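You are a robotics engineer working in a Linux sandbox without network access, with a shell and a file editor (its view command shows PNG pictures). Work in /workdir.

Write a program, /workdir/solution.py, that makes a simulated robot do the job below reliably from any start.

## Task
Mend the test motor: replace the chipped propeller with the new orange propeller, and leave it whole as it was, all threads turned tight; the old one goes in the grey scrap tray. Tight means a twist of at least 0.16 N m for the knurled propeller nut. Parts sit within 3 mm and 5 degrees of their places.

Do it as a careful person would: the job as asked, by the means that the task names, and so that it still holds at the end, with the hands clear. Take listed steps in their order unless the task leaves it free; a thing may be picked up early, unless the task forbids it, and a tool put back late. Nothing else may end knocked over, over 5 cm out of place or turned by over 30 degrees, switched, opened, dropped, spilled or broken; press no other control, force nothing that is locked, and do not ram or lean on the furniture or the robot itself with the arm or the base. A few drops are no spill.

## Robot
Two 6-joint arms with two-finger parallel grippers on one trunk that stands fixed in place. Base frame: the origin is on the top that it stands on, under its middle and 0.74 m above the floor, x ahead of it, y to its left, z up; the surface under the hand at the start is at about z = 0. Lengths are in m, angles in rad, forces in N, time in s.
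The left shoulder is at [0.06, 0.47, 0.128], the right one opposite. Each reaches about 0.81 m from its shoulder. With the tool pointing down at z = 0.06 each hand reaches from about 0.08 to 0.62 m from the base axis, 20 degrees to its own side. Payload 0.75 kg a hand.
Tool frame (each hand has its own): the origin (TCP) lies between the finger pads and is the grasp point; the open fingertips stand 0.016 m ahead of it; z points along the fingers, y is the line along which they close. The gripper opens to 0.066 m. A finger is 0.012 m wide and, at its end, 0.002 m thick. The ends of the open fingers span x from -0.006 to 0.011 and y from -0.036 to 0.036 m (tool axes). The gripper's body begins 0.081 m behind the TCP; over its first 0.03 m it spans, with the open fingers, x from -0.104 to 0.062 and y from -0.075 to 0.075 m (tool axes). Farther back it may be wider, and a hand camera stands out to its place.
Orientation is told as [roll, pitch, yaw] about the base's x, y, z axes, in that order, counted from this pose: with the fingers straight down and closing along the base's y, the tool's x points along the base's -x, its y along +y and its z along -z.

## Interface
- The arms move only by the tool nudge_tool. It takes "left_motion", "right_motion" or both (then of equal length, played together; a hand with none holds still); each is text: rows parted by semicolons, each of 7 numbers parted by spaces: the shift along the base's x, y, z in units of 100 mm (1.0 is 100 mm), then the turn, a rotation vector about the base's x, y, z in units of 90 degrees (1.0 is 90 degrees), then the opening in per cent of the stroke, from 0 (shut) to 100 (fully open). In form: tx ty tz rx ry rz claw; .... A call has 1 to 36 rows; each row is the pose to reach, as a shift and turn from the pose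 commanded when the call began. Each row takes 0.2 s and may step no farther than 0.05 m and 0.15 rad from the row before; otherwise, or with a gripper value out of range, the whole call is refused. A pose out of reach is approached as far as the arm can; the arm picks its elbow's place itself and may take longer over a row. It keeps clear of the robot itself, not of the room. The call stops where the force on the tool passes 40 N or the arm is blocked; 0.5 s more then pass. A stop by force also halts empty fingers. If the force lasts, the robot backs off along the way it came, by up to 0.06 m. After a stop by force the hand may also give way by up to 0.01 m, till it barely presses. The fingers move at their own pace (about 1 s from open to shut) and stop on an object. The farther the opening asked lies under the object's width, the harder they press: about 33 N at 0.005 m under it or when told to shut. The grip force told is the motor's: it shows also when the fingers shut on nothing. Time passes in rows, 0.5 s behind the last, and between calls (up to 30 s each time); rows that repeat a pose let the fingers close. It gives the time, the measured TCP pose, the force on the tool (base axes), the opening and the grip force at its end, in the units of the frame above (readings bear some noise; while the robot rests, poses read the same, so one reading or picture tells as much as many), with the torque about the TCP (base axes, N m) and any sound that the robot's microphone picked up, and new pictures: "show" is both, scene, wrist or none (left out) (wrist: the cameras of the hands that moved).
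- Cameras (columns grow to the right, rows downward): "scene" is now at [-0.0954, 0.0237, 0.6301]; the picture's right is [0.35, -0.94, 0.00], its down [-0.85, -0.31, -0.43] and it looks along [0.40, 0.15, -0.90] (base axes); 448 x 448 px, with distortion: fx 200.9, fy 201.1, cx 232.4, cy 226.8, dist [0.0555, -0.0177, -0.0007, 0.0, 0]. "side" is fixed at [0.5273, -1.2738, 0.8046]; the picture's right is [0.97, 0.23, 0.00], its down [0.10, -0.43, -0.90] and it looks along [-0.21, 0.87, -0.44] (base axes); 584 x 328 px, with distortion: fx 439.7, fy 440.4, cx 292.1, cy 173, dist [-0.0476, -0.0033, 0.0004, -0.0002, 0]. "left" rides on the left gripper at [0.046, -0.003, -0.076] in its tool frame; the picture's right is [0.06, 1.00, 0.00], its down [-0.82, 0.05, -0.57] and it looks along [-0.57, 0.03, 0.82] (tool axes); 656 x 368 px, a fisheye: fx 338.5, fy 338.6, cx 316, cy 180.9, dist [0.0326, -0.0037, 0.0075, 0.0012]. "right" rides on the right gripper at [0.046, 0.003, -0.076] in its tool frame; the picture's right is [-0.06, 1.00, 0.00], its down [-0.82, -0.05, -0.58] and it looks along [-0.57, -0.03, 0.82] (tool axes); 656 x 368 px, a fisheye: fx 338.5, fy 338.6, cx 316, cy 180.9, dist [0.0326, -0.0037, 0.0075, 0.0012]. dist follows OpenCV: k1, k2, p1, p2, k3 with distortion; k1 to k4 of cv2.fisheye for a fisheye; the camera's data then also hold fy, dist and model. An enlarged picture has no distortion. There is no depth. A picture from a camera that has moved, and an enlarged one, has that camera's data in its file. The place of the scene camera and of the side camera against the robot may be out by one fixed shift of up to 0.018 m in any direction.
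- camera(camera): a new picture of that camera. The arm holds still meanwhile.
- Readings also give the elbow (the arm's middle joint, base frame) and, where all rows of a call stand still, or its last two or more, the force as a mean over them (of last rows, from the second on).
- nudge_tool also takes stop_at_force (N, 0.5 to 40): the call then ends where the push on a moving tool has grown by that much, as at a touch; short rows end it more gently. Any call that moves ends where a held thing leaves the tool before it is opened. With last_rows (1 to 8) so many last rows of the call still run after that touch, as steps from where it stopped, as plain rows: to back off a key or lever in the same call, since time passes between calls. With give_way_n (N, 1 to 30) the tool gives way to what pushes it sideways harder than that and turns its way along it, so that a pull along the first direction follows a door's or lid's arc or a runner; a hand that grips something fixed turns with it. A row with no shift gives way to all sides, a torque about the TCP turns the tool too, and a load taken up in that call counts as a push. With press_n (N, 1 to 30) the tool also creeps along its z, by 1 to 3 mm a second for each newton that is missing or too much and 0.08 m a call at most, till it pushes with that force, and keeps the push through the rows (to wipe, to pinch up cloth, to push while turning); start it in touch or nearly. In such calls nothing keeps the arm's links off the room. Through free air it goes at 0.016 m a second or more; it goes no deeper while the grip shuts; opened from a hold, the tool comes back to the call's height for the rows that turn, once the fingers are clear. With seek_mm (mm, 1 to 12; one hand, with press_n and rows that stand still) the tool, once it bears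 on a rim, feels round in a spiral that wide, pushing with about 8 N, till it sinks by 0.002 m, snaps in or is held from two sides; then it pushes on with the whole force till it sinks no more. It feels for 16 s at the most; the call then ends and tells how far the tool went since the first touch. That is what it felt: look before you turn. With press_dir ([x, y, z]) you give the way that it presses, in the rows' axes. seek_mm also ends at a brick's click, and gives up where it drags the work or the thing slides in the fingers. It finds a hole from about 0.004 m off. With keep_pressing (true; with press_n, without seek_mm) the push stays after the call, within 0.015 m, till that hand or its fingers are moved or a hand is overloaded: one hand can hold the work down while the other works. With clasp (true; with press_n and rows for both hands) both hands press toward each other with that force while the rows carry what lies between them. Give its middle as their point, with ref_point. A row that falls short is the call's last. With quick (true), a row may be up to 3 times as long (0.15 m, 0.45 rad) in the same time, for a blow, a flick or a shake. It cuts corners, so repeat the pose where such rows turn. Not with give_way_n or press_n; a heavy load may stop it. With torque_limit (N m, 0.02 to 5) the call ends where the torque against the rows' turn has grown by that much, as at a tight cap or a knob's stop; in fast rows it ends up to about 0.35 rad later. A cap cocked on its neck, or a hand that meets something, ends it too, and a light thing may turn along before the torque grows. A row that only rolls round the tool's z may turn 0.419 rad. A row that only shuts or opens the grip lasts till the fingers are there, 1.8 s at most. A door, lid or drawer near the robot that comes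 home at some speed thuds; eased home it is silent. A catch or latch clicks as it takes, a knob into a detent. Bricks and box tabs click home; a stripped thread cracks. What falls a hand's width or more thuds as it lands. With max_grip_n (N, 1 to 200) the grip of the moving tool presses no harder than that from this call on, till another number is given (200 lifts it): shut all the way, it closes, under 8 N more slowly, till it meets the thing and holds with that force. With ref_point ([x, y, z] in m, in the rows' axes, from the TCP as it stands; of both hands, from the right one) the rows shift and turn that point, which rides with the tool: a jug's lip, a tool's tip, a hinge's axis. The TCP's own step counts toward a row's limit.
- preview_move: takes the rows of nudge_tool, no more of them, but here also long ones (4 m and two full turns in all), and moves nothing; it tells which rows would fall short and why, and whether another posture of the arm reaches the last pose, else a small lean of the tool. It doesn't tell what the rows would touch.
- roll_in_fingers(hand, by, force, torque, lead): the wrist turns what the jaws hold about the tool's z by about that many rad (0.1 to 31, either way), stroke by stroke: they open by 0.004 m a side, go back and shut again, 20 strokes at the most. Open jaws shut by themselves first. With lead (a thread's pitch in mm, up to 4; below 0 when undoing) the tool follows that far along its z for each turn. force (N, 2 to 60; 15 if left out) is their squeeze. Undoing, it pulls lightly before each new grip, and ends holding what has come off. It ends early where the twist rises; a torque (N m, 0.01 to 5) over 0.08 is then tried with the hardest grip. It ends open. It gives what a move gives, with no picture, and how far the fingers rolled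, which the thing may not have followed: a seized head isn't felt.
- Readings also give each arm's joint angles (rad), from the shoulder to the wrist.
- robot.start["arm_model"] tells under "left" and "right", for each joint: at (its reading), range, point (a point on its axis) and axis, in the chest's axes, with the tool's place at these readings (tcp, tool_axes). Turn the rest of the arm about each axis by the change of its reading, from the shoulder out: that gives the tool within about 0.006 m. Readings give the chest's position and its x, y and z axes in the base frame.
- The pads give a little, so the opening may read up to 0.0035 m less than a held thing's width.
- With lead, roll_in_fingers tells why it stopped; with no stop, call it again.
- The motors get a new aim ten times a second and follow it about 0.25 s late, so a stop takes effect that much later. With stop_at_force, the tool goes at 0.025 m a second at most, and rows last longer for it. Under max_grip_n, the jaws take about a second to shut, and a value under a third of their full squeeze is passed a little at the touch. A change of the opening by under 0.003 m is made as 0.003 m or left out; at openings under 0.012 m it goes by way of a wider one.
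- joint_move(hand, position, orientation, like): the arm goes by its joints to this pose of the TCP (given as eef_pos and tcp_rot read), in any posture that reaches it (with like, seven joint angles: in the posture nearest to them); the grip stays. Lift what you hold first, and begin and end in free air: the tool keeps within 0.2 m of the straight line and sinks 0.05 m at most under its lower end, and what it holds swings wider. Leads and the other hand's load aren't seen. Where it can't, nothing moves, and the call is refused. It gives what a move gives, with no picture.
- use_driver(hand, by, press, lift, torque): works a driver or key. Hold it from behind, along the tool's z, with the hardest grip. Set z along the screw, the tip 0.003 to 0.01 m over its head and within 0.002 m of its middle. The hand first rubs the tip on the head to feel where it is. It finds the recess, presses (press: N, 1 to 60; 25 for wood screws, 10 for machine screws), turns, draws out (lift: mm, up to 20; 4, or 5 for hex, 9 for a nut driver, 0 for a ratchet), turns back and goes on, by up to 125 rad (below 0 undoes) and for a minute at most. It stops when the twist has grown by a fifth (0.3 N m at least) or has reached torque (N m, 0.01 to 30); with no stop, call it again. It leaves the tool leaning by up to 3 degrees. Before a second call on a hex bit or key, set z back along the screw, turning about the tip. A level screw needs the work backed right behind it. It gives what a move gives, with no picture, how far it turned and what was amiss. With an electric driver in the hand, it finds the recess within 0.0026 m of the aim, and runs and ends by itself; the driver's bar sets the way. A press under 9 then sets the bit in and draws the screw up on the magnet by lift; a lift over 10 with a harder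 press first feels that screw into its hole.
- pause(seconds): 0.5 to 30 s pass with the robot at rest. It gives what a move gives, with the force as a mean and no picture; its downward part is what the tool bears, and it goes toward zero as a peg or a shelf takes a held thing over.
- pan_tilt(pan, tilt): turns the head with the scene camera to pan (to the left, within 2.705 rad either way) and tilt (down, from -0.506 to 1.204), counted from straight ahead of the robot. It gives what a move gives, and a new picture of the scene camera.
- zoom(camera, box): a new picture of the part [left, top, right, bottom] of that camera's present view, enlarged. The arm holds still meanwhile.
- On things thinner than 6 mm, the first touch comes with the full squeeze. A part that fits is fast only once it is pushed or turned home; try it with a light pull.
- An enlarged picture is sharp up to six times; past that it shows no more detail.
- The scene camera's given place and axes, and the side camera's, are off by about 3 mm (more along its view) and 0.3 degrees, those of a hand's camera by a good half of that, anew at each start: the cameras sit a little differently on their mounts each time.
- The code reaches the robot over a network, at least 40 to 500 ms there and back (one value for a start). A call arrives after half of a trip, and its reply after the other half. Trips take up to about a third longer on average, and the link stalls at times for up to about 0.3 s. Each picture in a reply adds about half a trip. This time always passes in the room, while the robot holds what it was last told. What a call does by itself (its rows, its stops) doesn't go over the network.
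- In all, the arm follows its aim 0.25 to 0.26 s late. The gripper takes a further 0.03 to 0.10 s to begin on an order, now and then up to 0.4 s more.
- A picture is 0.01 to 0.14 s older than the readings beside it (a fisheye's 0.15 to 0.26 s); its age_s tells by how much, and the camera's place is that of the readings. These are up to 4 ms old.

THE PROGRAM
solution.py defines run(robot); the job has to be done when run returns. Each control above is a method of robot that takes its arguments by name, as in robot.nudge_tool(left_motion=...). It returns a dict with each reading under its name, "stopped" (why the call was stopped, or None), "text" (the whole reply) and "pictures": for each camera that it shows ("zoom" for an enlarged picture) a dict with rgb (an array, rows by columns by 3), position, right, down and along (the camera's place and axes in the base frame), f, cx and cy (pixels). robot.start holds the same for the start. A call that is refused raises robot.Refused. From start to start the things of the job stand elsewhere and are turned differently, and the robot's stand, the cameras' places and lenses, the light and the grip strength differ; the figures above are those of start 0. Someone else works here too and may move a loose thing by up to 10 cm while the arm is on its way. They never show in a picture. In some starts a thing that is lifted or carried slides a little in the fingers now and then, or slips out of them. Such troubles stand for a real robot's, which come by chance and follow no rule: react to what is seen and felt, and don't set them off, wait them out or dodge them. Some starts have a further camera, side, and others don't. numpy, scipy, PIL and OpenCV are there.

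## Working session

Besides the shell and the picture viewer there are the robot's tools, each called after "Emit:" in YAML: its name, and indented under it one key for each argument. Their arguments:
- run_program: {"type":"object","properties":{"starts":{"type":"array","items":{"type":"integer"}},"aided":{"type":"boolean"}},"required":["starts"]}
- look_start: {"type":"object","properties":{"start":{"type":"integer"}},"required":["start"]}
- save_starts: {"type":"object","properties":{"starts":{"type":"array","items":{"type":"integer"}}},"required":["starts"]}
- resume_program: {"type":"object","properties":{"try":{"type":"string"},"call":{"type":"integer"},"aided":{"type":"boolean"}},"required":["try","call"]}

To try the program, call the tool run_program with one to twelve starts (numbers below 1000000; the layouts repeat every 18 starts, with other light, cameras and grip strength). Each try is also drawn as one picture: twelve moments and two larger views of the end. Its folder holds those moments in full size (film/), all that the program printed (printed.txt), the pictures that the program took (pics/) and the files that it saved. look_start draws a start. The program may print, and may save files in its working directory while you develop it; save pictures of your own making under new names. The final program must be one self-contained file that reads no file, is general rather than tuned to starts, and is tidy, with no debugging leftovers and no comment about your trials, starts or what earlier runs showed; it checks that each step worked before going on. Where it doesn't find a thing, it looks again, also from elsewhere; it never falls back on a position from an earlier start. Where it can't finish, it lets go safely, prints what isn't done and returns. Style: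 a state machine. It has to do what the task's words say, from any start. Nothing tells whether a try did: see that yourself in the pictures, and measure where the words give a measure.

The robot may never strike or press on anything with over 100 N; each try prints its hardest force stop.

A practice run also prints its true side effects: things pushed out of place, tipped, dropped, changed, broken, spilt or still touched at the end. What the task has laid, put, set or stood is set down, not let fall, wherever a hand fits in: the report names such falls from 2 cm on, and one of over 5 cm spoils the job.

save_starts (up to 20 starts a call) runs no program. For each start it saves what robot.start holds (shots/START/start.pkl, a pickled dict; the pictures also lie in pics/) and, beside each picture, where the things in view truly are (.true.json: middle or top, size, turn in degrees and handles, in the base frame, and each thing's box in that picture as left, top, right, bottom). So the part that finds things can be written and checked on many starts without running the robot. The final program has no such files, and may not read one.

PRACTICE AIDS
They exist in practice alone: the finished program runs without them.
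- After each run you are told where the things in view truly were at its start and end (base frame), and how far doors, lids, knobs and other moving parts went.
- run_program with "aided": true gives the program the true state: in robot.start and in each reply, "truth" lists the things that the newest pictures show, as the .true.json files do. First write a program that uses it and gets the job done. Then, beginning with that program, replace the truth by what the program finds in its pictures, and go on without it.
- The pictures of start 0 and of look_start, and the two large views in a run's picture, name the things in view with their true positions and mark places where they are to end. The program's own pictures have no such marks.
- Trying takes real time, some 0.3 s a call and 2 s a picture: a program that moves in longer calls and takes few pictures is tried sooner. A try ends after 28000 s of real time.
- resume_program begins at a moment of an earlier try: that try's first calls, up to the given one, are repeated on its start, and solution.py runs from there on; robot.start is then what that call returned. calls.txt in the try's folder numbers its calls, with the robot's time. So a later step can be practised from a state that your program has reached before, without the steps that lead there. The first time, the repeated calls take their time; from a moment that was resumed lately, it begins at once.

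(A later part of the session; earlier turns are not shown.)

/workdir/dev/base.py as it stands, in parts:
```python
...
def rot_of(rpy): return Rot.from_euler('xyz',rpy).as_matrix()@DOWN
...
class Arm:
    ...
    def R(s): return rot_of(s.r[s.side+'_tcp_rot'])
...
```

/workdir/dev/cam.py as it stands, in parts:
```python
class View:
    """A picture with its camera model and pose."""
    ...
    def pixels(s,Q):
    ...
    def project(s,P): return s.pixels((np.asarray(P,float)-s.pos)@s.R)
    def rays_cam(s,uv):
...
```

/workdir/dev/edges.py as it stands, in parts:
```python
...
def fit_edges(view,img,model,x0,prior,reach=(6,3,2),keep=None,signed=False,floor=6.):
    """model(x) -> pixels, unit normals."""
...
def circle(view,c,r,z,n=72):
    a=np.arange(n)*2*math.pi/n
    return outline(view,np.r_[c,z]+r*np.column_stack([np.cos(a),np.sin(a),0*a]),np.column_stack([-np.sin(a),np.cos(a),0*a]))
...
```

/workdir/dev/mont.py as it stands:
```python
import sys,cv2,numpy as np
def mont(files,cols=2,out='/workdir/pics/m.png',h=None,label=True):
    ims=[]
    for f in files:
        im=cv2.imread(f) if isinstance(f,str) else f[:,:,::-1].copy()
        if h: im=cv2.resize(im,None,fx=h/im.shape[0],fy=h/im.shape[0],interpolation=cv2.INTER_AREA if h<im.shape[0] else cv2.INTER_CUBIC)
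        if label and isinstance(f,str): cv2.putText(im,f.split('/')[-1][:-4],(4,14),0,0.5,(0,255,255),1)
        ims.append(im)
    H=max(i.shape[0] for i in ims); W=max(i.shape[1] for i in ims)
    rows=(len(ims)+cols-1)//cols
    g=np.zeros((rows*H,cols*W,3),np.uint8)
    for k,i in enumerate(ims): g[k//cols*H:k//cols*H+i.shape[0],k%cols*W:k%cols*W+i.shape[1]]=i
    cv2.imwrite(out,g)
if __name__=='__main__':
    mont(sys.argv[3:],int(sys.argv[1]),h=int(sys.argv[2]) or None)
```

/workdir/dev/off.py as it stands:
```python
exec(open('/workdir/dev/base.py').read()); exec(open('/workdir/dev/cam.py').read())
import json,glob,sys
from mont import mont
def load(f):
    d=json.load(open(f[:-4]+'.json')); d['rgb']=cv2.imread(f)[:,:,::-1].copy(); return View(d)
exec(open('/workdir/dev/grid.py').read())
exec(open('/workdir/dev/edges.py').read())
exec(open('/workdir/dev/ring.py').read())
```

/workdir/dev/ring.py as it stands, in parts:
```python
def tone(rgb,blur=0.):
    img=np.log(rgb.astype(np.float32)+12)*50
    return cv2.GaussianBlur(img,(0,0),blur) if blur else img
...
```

View /workdir/pics/m.png

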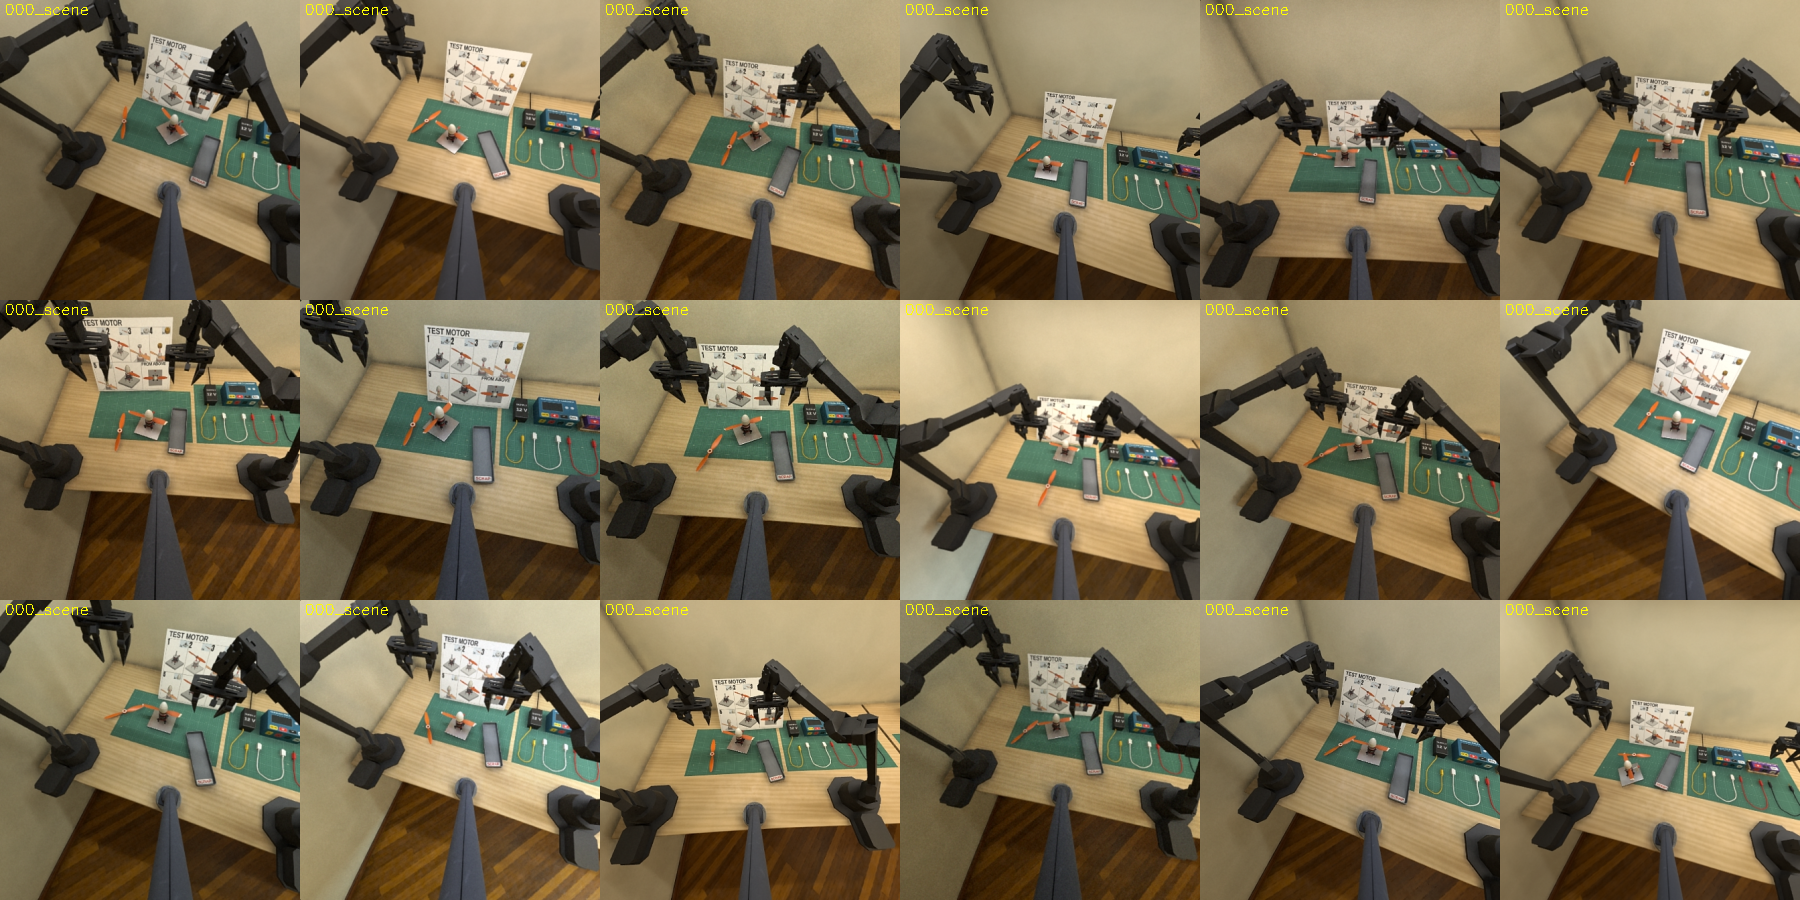

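```bash
cd /workdir/dev; cat > b1.py <<'E'
exec(open('off.py').read())
for k in range(18):
    s=pickle.load(open(f'../shots/{k}/start.pkl','rb'))
    v=View(s['pictures']['left']); R=rot_of(s['left_tcp_rot']); p=np.array(s['left_eef_pos'])
    T={o['name']:o for f in glob.glob(f'../shots/{k}/pics/*.true.json') for o in json.load(open(f))['things']}
    st=T['motor test stand']; lf=T.get('leaflet'); pr=T['orange propeller']
    n=np.array([math.cos(math.radians(lf['yaw']+90)),math.sin(math.radians(lf['yaw']+90))])
    S=np.array(st['centre'][:2]); P=np.array(pr['centre'][:2])
    print(k,np.round(R.T@(v.pos-p)*1000,1),np.round(v.f[0]),np.round(p,2),'stand',S,st['yaw'],'rad',round(math.degrees(math.atan2(S[1]-.47,S[0]-.06))),'d',round(np.hypot(*(S-[.06,.47])),3),'prop',P,pr['yaw'],'dist',round(np.hypot(*(S-P)),3),'leaf',round((np.array(lf['centre'][:2])-S)@n,3),round((np.array(lf['centre'][:2])-P)@n,3))
print(s['arm_model']['left'])
E
python3 b1.py; python3 mont.py 2 0 ../shots/0/pics/000_left.png ../shots/5/pics/000_left.png ../runs/010_start0/pics/042*.png ../shots/0/pics/000_side.png
```

```text
0 [ 47.1  -3.3 -75.1] 338.0 [0.3  0.29 0.28] stand [0.325 0.084] -130.0 rad -56 d 0.468 prop [0.293 0.359] -160.0 dist 0.277 leaf 0.244 0.3Traceback (most recent call last):
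  File "/workdir/dev/b1.py", line 7, in <module>
    n=np.array([math.cos(math.radians(lf['yaw']+90)),math.sin(math.radians(lf['yaw']+90))])
                                      ~~^^^^^^^
TypeError: 'NoneType' object is not subscriptable
```

View /workdir/pics/m.png

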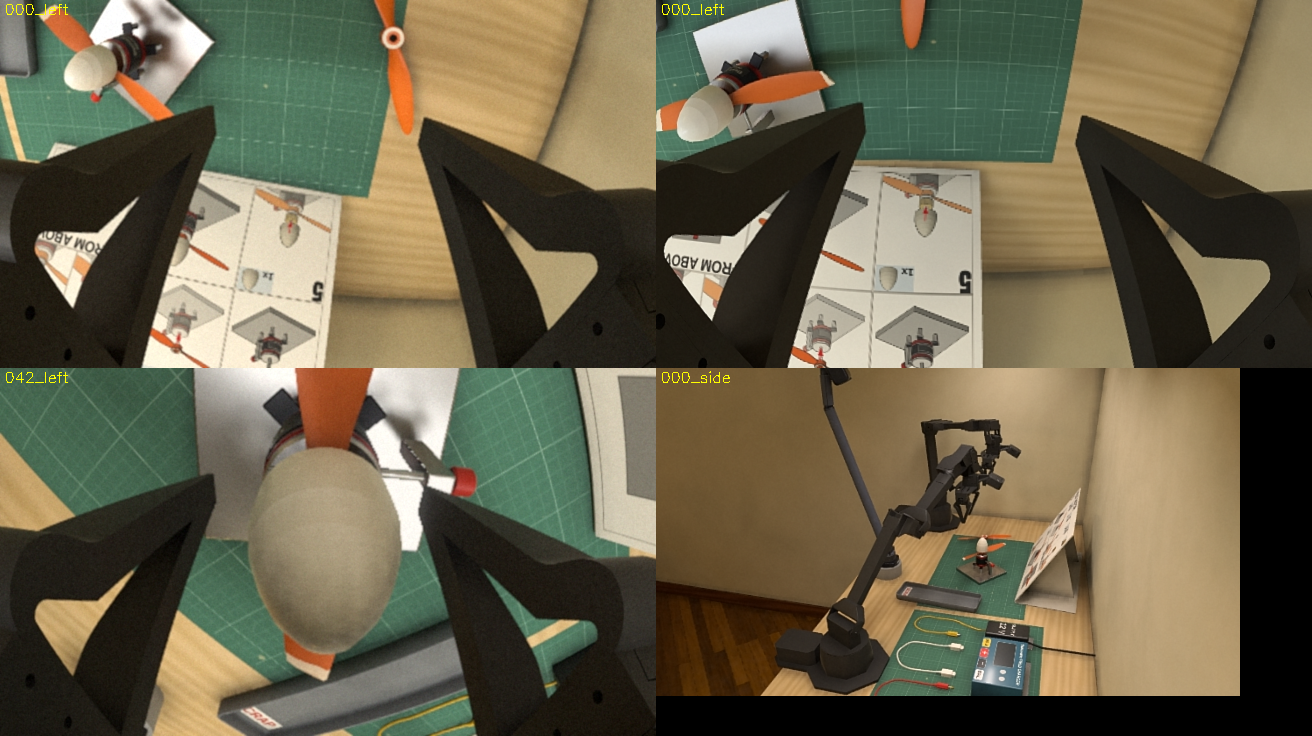

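```bash
cd /workdir/dev; sed -i "s/lf=T.get('leaflet');/lf=T.get('leaflet') or dict(yaw=-90,centre=[9,0,0]);/" b1.py; python3 b1.py
```

```text
0 [ 47.1  -3.3 -75.1] 338.0 [0.3  0.29 0.28] stand [0.325 0.084] -130.0 rad -56 d 0.468 prop [0.293 0.359] -160.0 dist 0.277 leaf 0.244 0.3
1 [ 46.9  -3.3 -75.2] 338.0 [0.3  0.29 0.33] stand [0.273 0.125] -114.0 rad -58 d 0.405 prop [0.361 0.307] -30.0 dist 0.202 leaf 8.727 8.639
2 [ 46.2  -3.  -75.1] 338.0 [0.31 0.28 0.33] stand [0.376 0.106] -44.0 rad -49 d 0.482 prop [0.288 0.234] 177.0 dist 0.155 leaf 0.217 0.307
3 [ 46.4  -2.3 -74.9] 338.0 [0.27 0.42 0.35] stand [0.255 0.153] -86.0 rad -58 d 0.372 prop [0.361 0.317] 153.0 dist 0.195 leaf 8.745 8.639
4 [ 46.1  -2.  -74.9] 338.0 [0.29 0.21 0.3 ] stand [0.431 0.086] -88.0 rad -46 d 0.534 prop [0.457 0.284] -99.0 dist 0.2 leaf 0.2 0.164
5 [ 47.2  -2.5 -75.1] 338.0 [0.34 0.25 0.25] stand [0.388 0.048] -82.0 rad -52 d 0.534 prop [0.255 0.214] 178.0 dist 0.213 leaf 0.208 0.347
6 [ 47.1  -2.5 -75. ] 338.0 [0.28 0.22 0.31] stand [0.289 0.057] -107.0 rad -61 d 0.472 prop [0.254 0.212] 178.0 dist 0.159 leaf 0.349 0.37
7 [ 46.9  -3.  -75.1] 338.0 [0.29 0.38 0.32] stand [0.315 0.146] -25.0 rad -52 d 0.412 prop [0.296 0.281] -6.0 dist 0.136 leaf 8.685 8.704
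8 [ 46.5  -3.3 -75.3] 338.0 [0.28 0.22 0.3 ] stand [0.369 0.073] -64.0 rad -52 d 0.503 prop [0.24  0.244] -21.0 dist 0.214 leaf 0.264 0.387
9 [ 46.9  -3.1 -74.9] 338.0 [0.3  0.19 0.28] stand [0.444 0.046] -98.0 rad -48 d 0.572 prop [0.198 0.113] 167.0 dist 0.255 leaf 0.209 0.455
10 [ 46.3  -3.4 -75.1] 338.0 [0.28 0.22 0.3 ] stand [0.344 0.117] -66.0 rad -51 d 0.453 prop [0.254 0.319] -39.0 dist 0.221 leaf 0.22 0.303
11 [ 47.2  -2.3 -75.1] 338.0 [0.41 0.44 0.29] stand [0.344 0.16 ] -71.0 rad -48 d 0.42 prop [0.367 0.332] -1.0 dist 0.174 leaf 0.278 0.258
12 [ 45.9  -2.1 -74.9] 338.0 [0.3  0.29 0.35] stand [0.375 0.141] -92.0 rad -46 d 0.455 prop [0.365 0.355] -48.0 dist 0.214 leaf 0.244 0.239
13 [ 45.6  -2.2 -75.1] 338.0 [0.31 0.29 0.3 ] stand [0.326 0.129] -97.0 rad -52 d 0.432 prop [0.274 0.304] 30.0 dist 0.183 leaf 0.291 0.334
14 [ 45.9  -2.6 -75.1] 338.0 [0.35 0.23 0.25] stand [0.411 0.073] -110.0 rad -49 d 0.53 prop [0.337 0.238] -176.0 dist 0.181 leaf 0.21 0.278
15 [ 47.   -3.6 -75. ] 338.0 [0.37 0.31 0.29] stand [0.382 0.099] -67.0 rad -49 d 0.491 prop [0.33  0.285] 151.0 dist 0.193 leaf 0.235 0.274
16 [ 46.2  -2.3 -75.1] 338.0 [0.39 0.35 0.25] stand [0.348 0.085] -90.0 rad -53 d 0.481 prop [0.346 0.27 ] 148.0 dist 0.185 leaf 0.26 0.272
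17 [ 47.2  -2.1 -74.9] 338.0 [0.26 0.33 0.36] stand [0.265 0.255] -146.0 rad -46 d 0.297 prop [0.412 0.281] 99.0 dist 0.149 leaf 8.735 8.588
{'at': [0.61697, -0.27908, 0.0, 1.41145, -0.00122, 2.01708, 0.61523], 'range': [[-3.05433, 3.05433], [-1.81514, 1.22173], [0.0, 0.0], [0.03491, 3.10669], [-3.05433, 3.05433], [-1.8326, 2.19911], [-3.05433, 3.05433]], 'point': [[0.06, 0.47, -0.048], [0.06, 0.47, 0.0], [0.06, 0.47, 0.0], [0.0393, 0.4847, 0.3048], [0.187, 0.3799, 0.3897], [0.2608, 0.3275, 0.4322], [0.2602, 0.3281, 0.3274]], 'axis': [[0.0, 0.0, -1.0], [0.5786, 0.8156, 0.0], [0.0, 0.0, 0.0], [0.5786, 0.8156, 0.0], [-0.7385, 0.5239, -0.4244], [0.5782, 0.8159, 0.0011], [0.0059, -0.0055, 1.0]], 'slides': [False, False, False, False, False, False, False], 'tcp': [0.2597, 0.3286, 0.2324], 'tool_axes': [[-1.0, 0.0006, 0.0051], [0.0006, 1.0, 0.0055], [-0.0051, 0.0055, -1.0]]}
```

```bash
cd /workdir/dev; cat > b2.py <<'E'
exec(open('off.py').read())
ims=[]
for k in (0,5,9):
    s=pickle.load(open(f'../shots/{k}/start.pkl','rb')); v=View(s['pictures']['left'])
    im=v.rgb[80:200,150:490]; im=(255*(im/255.)**0.5).astype(np.uint8)
    ims.append(cv2.resize(im,None,fx=4,fy=4,interpolation=cv2.INTER_CUBIC))
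    R=rot_of(s['left_tcp_rot']); p=np.array(s['left_eef_pos'])
    print(np.round(R.T@v.R,4).tolist(), s['left_gripper_width'])
    for P in ([-.006,.033,.016],[.006,.033,.016],[-.006,-.033,.016],[.006,-.033,.016],[0,0,0]):
        u=(v.project(p+R@P)-[150,80])*4+1.5; cv2.circle(ims[-1],tuple(int(x) for x in u),3,(255,0,255),-1)
mont(ims,1)
E
python3 b2.py
```

```text
[[0.0588, -0.8167, -0.5741], [0.9983, 0.0478, 0.0342], [-0.0005, -0.5751, 0.8181]] 0.066
[[0.0572, -0.8163, -0.5748], [0.9984, 0.0466, 0.0331], [-0.0002, -0.5757, 0.8177]] 0.066
[[0.0603, -0.8183, -0.5716], [0.9982, 0.0493, 0.0348], [-0.0003, -0.5726, 0.8198]] 0.0659
```

View /workdir/pics/m.png

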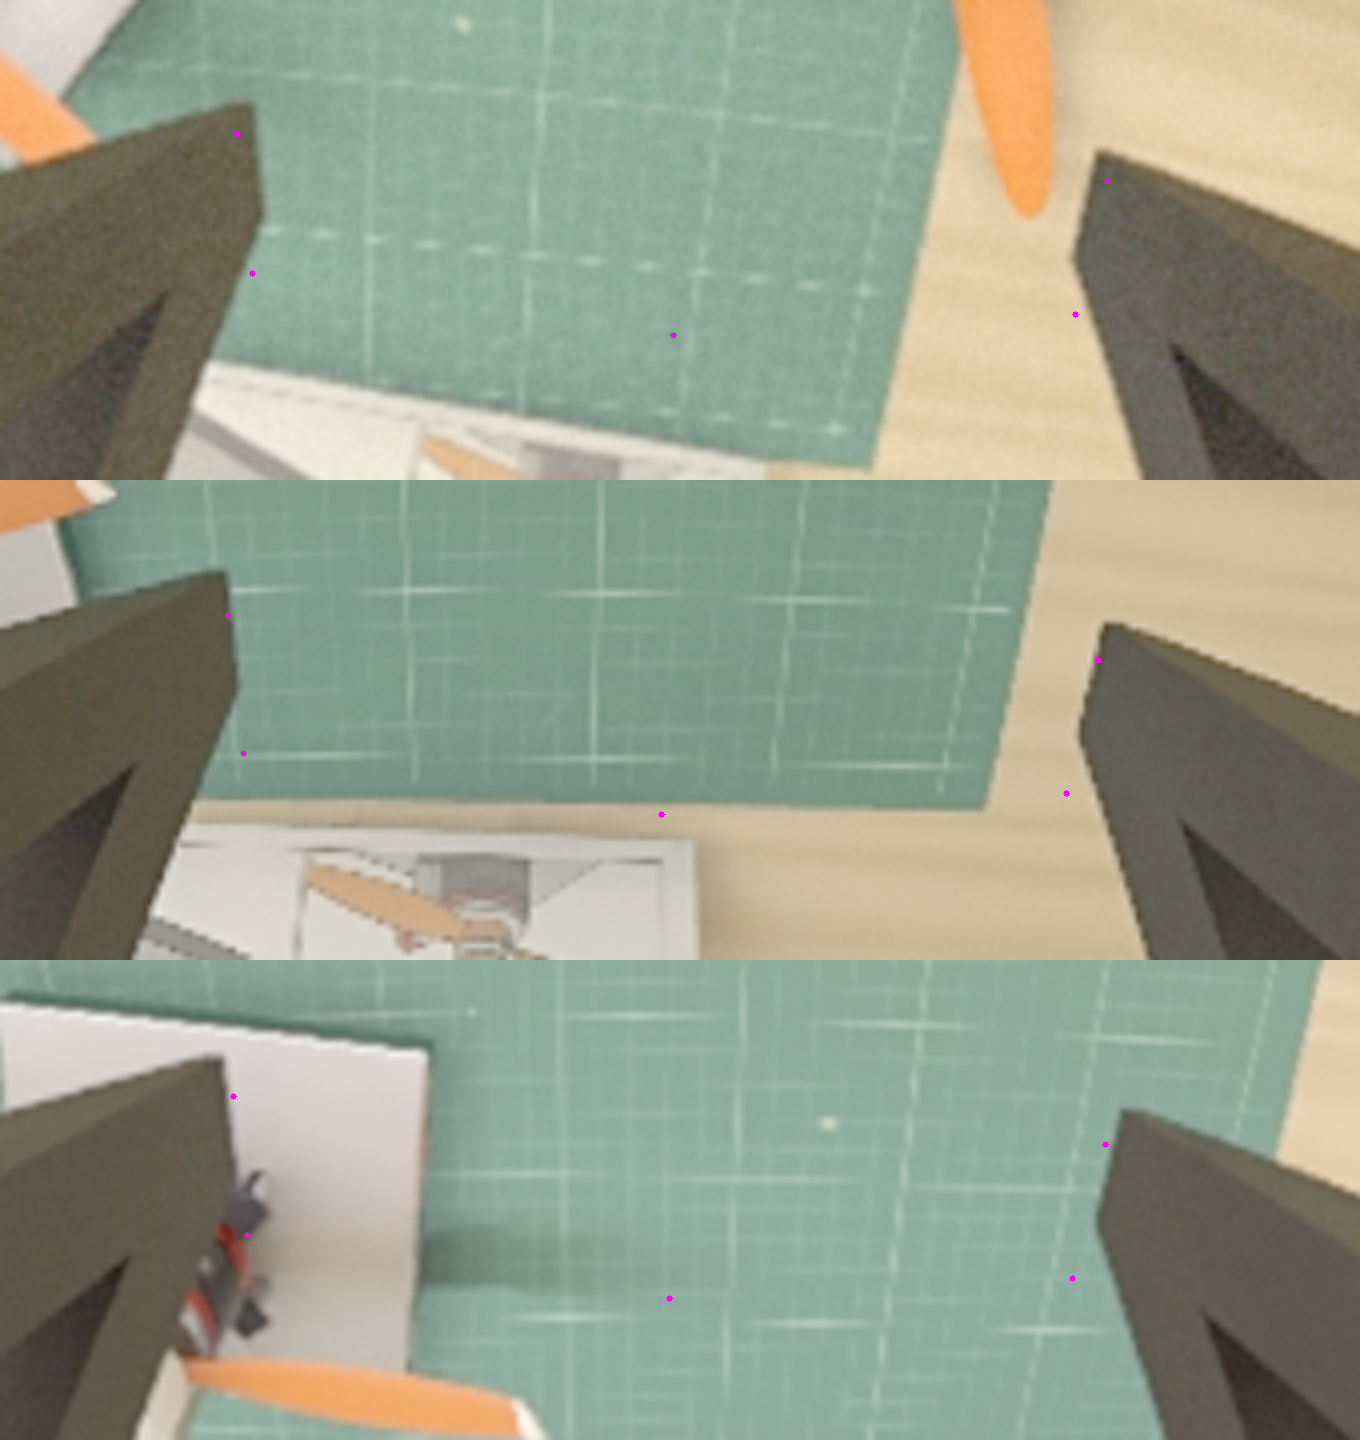

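```bash
cd /workdir/dev; cat > b3.py <<'E'
exec(open('off.py').read())
def finger_lines(v,sg):
    # rough corners in pixels -> refine 3 lines
    pts=np.array([[120,138],[211,105],[212,133],[143,350]] if sg<0 else [[520,158],[426,117],[421,146],[484,355]],float)
    img=tone(v.rgb,0.7).mean(2)
    def model(x,pts=pts):
        P=pts+x.reshape(4,2); U=[];N=[]
        r=v.rays_cam(P); r=r/r[:,2:]
        for a,b,n in ((r[0],r[1],30),(r[1],r[2],20),(r[2],r[3],50)):
            t=np.linspace(0.12,0.88,n)[:,None] if n==20 else np.linspace(0.06,0.94,n)[:,None]
            Q=a+t*(b-a); u=v.pixels(Q); d=v.pixels(Q+(b-a)*1e-3)-u; d/=np.linalg.norm(d,axis=1,keepdims=True)
            U.append(u); N.append(np.column_stack([d[:,1],-d[:,0]])*-sg)
        return np.vstack(U),np.vstack(N)
    x,i=fit_edges(v,img,model,np.zeros(8),[8]*8,reach=(12,6,3,2),signed=True,floor=3)
    return pts+x.reshape(4,2),i
out=[]
for k in range(18):
    s=pickle.load(open(f'../shots/{k}/start.pkl','rb')); v=View(s['pictures']['left'])
    R=rot_of(s['left_tcp_rot']); p=np.array(s['left_eef_pos']); cp=R.T@(v.pos-p); cR=R.T@v.R
    row=[]
    for sg in (-1,1):
        P,i=finger_lines(v,sg); d=v.rays_cam(P)@cR.T; Q=cp+d*((sg*0.033-cp[1])/d[:,1])[:,None]
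        row.append((P,Q,i['inl'],d))
    l,r=row
    # triangulate: symmetric pair, opening 66
    A=[]
    for j in (1,2):
        M=np.column_stack([r[3][j],-l[3][j]]); t=np.linalg.lstsq(M,[0,0.066,0],rcond=None)[0]
        A.append(cp+(r[3][j]*t[0]+l[3][j]*t[1])/2)
    out.append(np.r_[A[0],A[1]])
    print(k,l[2],r[2],np.round(A[0]*1000,1),np.round(A[1]*1000,1),'len',round(np.linalg.norm(A[0]-A[1])*1000,2),np.round(cp*1000,1),np.round(v.f,1),np.round(v.c,1),s['left_gripper_width'])
out=np.array(out)*1000; print(out.mean(0),out.std(0))
E
python3 b3.py
```

```text
0 88 92 [ 7.1  0.1 20.2] [-3.   0.2 20.3] len 10.16 [ 47.1  -3.3 -75.1] [338.5 338.6] [316.  180.9] 0.066
1 93 91 [ 8.6  0.2 16.9] [-1.8  0.2 17.1] len 10.34 [ 46.9  -3.3 -75.2] [338.5 338.6] [316.  180.9] 0.066
2 86 85 [ 9.2 -1.2 17.3] [-0.9 -1.2 17.2] len 10.09 [ 46.2  -3.  -75.1] [338.5 338.6] [316.  180.9] 0.0659
3 97 92 [ 7.4  2.4 21.8] [-3.   2.4 21.7] len 10.35 [ 46.4  -2.3 -74.9] [338.5 338.6] [316.  180.9] 0.0659
4 89 91 [ 7.9 -0.1 16.5] [-2.3 -0.  16.8] len 10.28 [ 46.1  -2.  -74.9] [338.5 338.6] [316.  180.9] 0.066
5 95 89 [ 9.5 -0.  16.9] [-0.8 -0.  16.9] len 10.28 [ 47.2  -2.5 -75.1] [338.5 338.6] [316.  180.9] 0.066
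6 90 95 [10.7  0.3 15.3] [ 0.4  0.3 15.5] len 10.29 [ 47.1  -2.5 -75. ] [338.5 338.6] [316.  180.9] 0.066
7 89 87 [ 8.4  0.6 18.8] [-1.9  0.6 18.8] len 10.32 [ 46.9  -3.  -75.1] [338.5 338.6] [316.  180.9] 0.0659
8 80 91 [ 8.5 -2.2 17.1] [-1.7 -2.1 17.6] len 10.25 [ 46.5  -3.3 -75.3] [338.5 338.6] [316.  180.9] 0.0659
9 86 95 [10.2 -0.  14.4] [-0.   0.  14.7] len 10.24 [ 46.9  -3.1 -74.9] [338.5 338.6] [316.  180.9] 0.0659
10 85 86 [ 9.8 -0.3 14.7] [-0.4 -0.2 14.9] len 10.19 [ 46.3  -3.4 -75.1] [338.5 338.6] [316.  180.9] 0.0659
11 88 94 [10.4 -0.8 16.7] [ 0.2 -0.9 16.6] len 10.13 [ 47.2  -2.3 -75.1] [338.5 338.6] [316.  180.9] 0.066
12 84 90 [ 8.  -0.9 19.5] [-2.1 -1.  19.7] len 10.08 [ 45.9  -2.1 -74.9] [338.5 338.6] [316.  180.9] 0.066
13 89 88 [ 8.   0.1 17.1] [-2.1  0.2 17.1] len 10.14 [ 45.6  -2.2 -75.1] [338.5 338.6] [316.  180.9] 0.066
14 84 89 [ 9.8 -0.7 16.7] [-0.3 -0.7 16.9] len 10.08 [ 45.9  -2.6 -75.1] [338.5 338.6] [316.  180.9] 0.0659
15 89 83 [10.  -0.8 16.8] [ 0.2 -0.8 16.9] len 9.81 [ 47.   -3.6 -75. ] [338.5 338.6] [316.  180.9] 0.066
16 94 92 [ 7.9  0.9 18. ] [-2.3  1.  18. ] len 10.2 [ 46.2  -2.3 -75.1] [338.5 338.6] [316.  180.9] 0.066
17 86 53 [ 7.8 -1.3 16.4] [-3.4 -1.4 16.4] len 11.2 [ 47.2  -2.1 -74.9] [338.5 338.6] [316.  180.9] 0.0661
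[ 8.847  -0.2183 17.2759 -1.3976 -0.1916 17.3843] [1.0784 0.9724 1.8019 1.1904 0.9936 1.7407]
```

```bash
cd /workdir/dev; cat >> b3.py <<'E'
rows=[]
for k in range(17):
    s=pickle.load(open(f'../shots/{k}/start.pkl','rb')); v=View(s['pictures']['left'])
    R=rot_of(s['left_tcp_rot']); p=np.array(s['left_eef_pos']); cp=R.T@(v.pos-p); cR=R.T@v.R
    cp=cp-(out[k,:3]+out[k,3:]-out[:17,:3].mean(0)-out[:17,3:].mean(0))/2000+[0,0.00015,0]
    r=[]
    for sg in (-1,1):
        P,i=finger_lines(v,sg); d=v.rays_cam(P)@cR.T; Q=cp+d*((sg*0.033-cp[1])/d[:,1])[:,None]
        e=Q[3]-Q[2]; D=cp+d[0]*(0.013-cp[0])/d[0,0]; f=D-Q[1]
        r+=[*(Q[2]+e/np.linalg.norm(e)*0.03),*(Q[1]+f/np.linalg.norm(f)*0.02)]
    rows.append(r)
rows=np.array(rows)*1000; print(np.median(rows,0),rows.std(0)); print(out[:17].mean(0))
E
python3 b3.py | tail -3; python3 - <<'E'
import pickle
s=pickle.load(open('/workdir/shots/3/start.pkl','rb'))
print([k for k in s]); print({k:(v if k!='rgb' else 0) for k,v in s['pictures']['scene'].items()})
for k in range(18):
    s=pickle.load(open(f'/workdir/shots/{k}/start.pkl','rb')); print(k,s['right_eef_pos'],s['right_tcp_rot'],s['left_tcp_rot'],s['head pan, tilt'] if 'head pan, tilt' in s else '',[round(x,2) for x in s['pictures']['scene']['position']],round(s['pictures']['scene']['f']))
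E
```

```text
[ 8.847  -0.2183 17.2759 -1.3976 -0.1916 17.3843] [1.0784 0.9724 1.8019 1.1904 0.9936 1.7407]
[ -6.0521 -33.     -12.0554  11.5646 -43.0002   0.1247  -6.6074  33.     -12.1926  11.3702  43.8094   0.6846] [0.2771 0.     0.1207 0.2455 2.5274 1.0384 0.1893 0.     0.0834 0.0863 0.2636 0.1963]
[ 8.9069 -0.1523 17.3289 -1.2813 -0.1188 17.4443]
['stopped', 'text', 'time_s', 'left_eef_pos', 'left_tcp_rot', 'left_force', 'left_wrist_torque', 'left_gripper_width', 'left_grip_force', 'left_joint angles', 'left_elbow', 'right_eef_pos', 'right_tcp_rot', 'right_force', 'right_wrist_torque', 'right_gripper_width', 'right_grip_force', 'right_joint angles', 'right_elbow', 'chest position', 'chest axes', 'head pan, tilt', 'pictures', 'arm_model']
{'position': array([-0.0776,  0.02  ,  0.6457]), 'right': array([ 0.2358, -0.9718,  0.    ]), 'down': array([-0.7773, -0.1886, -0.6002]), 'along': array([ 0.5833,  0.1415, -0.7999]), 'f': 181.2, 'cx': 232.4, 'cy': 226.8, 'fy': 181.4, 'dist': array([ 0.0555, -0.0177, -0.0007,  0.    ,  0.    ]), 'model': 'radial', 'age_s': 0.047, 'rgb': 0}
0 [0.2888, -0.026, 0.2669] [-0.011, 0.005, 0.004] [0.002, 0.005, 0.0] [0.353, 1.127] [np.float64(-0.1), np.float64(0.02), np.float64(0.63)] 201
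1 [0.3959, -0.4696, 0.2049] [0.002, 0.009, -0.002] [0.005, 0.005, 0.0] [0.241, 1.11] [np.float64(-0.09), np.float64(0.02), np.float64(0.63)] 196
2 [0.3507, -0.053, 0.2465] [-0.011, 0.007, 0.001] [0.004, 0.009, 0.002] [0.197, 1.037] [np.float64(-0.08), np.float64(0.02), np.float64(0.64)] 204
3 [0.3957, -0.4701, 0.2046] [-0.002, 0.011, 0.004] [0.003, 0.007, -0.002] [0.237, 0.927] [np.float64(-0.08), np.float64(0.02), np.float64(0.65)] 181
4 [0.2786, -0.0793, 0.2743] [-0.011, 0.005, 0.0] [0.007, 0.005, 0.0] [0.024, 0.859] [np.float64(-0.07), np.float64(0.0), np.float64(0.65)] 188
5 [0.272, -0.1014, 0.2923] [-0.01, 0.005, 0.002] [0.007, 0.009, 0.0] [0.192, 0.96] [np.float64(-0.08), np.float64(0.02), np.float64(0.64)] 202
6 [0.3468, -0.0734, 0.2463] [-0.012, 0.009, 0.001] [0.007, 0.004, -0.002] [0.054, 1.197] [np.float64(-0.1), np.float64(0.0), np.float64(0.63)] 199
7 [0.3962, -0.4695, 0.2047] [0.0, 0.009, -0.002] [0.004, 0.007, 0.0] [0.161, 1.133] [np.float64(-0.09), np.float64(0.01), np.float64(0.63)] 230
8 [0.3475, -0.069, 0.2462] [-0.012, 0.009, 0.002] [0.005, 0.003, -0.002] [0.061, 1.072] [np.float64(-0.09), np.float64(0.0), np.float64(0.63)] 214
9 [0.2796, -0.0769, 0.2801] [-0.009, 0.003, 0.0] [0.009, 0.005, 0.0] [0.171, 0.878] [np.float64(-0.07), np.float64(0.01), np.float64(0.65)] 180
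10 [0.2891, -0.0278, 0.2466] [-0.014, 0.004, 0.002] [0.007, 0.007, 0.002] [0.262, 0.976] [np.float64(-0.08), np.float64(0.02), np.float64(0.64)] 187
11 [0.3962, -0.4699, 0.2046] [-0.002, 0.01, 0.005] [0.002, 0.011, 0.0] [0.487, 1.103] [np.float64(-0.1), np.float64(0.03), np.float64(0.63)] 213
12 [0.2884, -0.035, 0.2469] [-0.012, 0.005, 0.002] [0.003, 0.007, 0.002] [0.326, 1.138] [np.float64(-0.1), np.float64(0.02), np.float64(0.63)] 215
13 [0.289, -0.0275, 0.2471] [-0.012, 0.007, 0.002] [0.007, 0.007, 0.0] [0.309, 1.159] [np.float64(-0.1), np.float64(0.02), np.float64(0.63)] 188
14 [0.348, -0.0669, 0.2463] [-0.01, 0.007, 0.002] [0.008, 0.008, 0.0] [-0.042, 0.993] [np.float64(-0.08), np.float64(-0.0), np.float64(0.64)] 186
15 [0.2887, -0.0287, 0.2462] [-0.01, 0.007, 0.002] [0.005, 0.009, 0.0] [0.194, 1.096] [np.float64(-0.09), np.float64(0.01), np.float64(0.63)] 185
16 [0.2868, -0.0467, 0.2684] [-0.012, 0.005, 0.002] [0.004, 0.009, 0.0] [0.333, 0.977] [np.float64(-0.08), np.float64(0.03), np.float64(0.64)] 198
17 [0.3961, -0.4702, 0.2045] [-0.002, 0.009, 0.0] [0.005, 0.005, 0.0] [0.215, 0.855] [np.float64(-0.07), np.float64(0.02), np.float64(0.65)] 178
```

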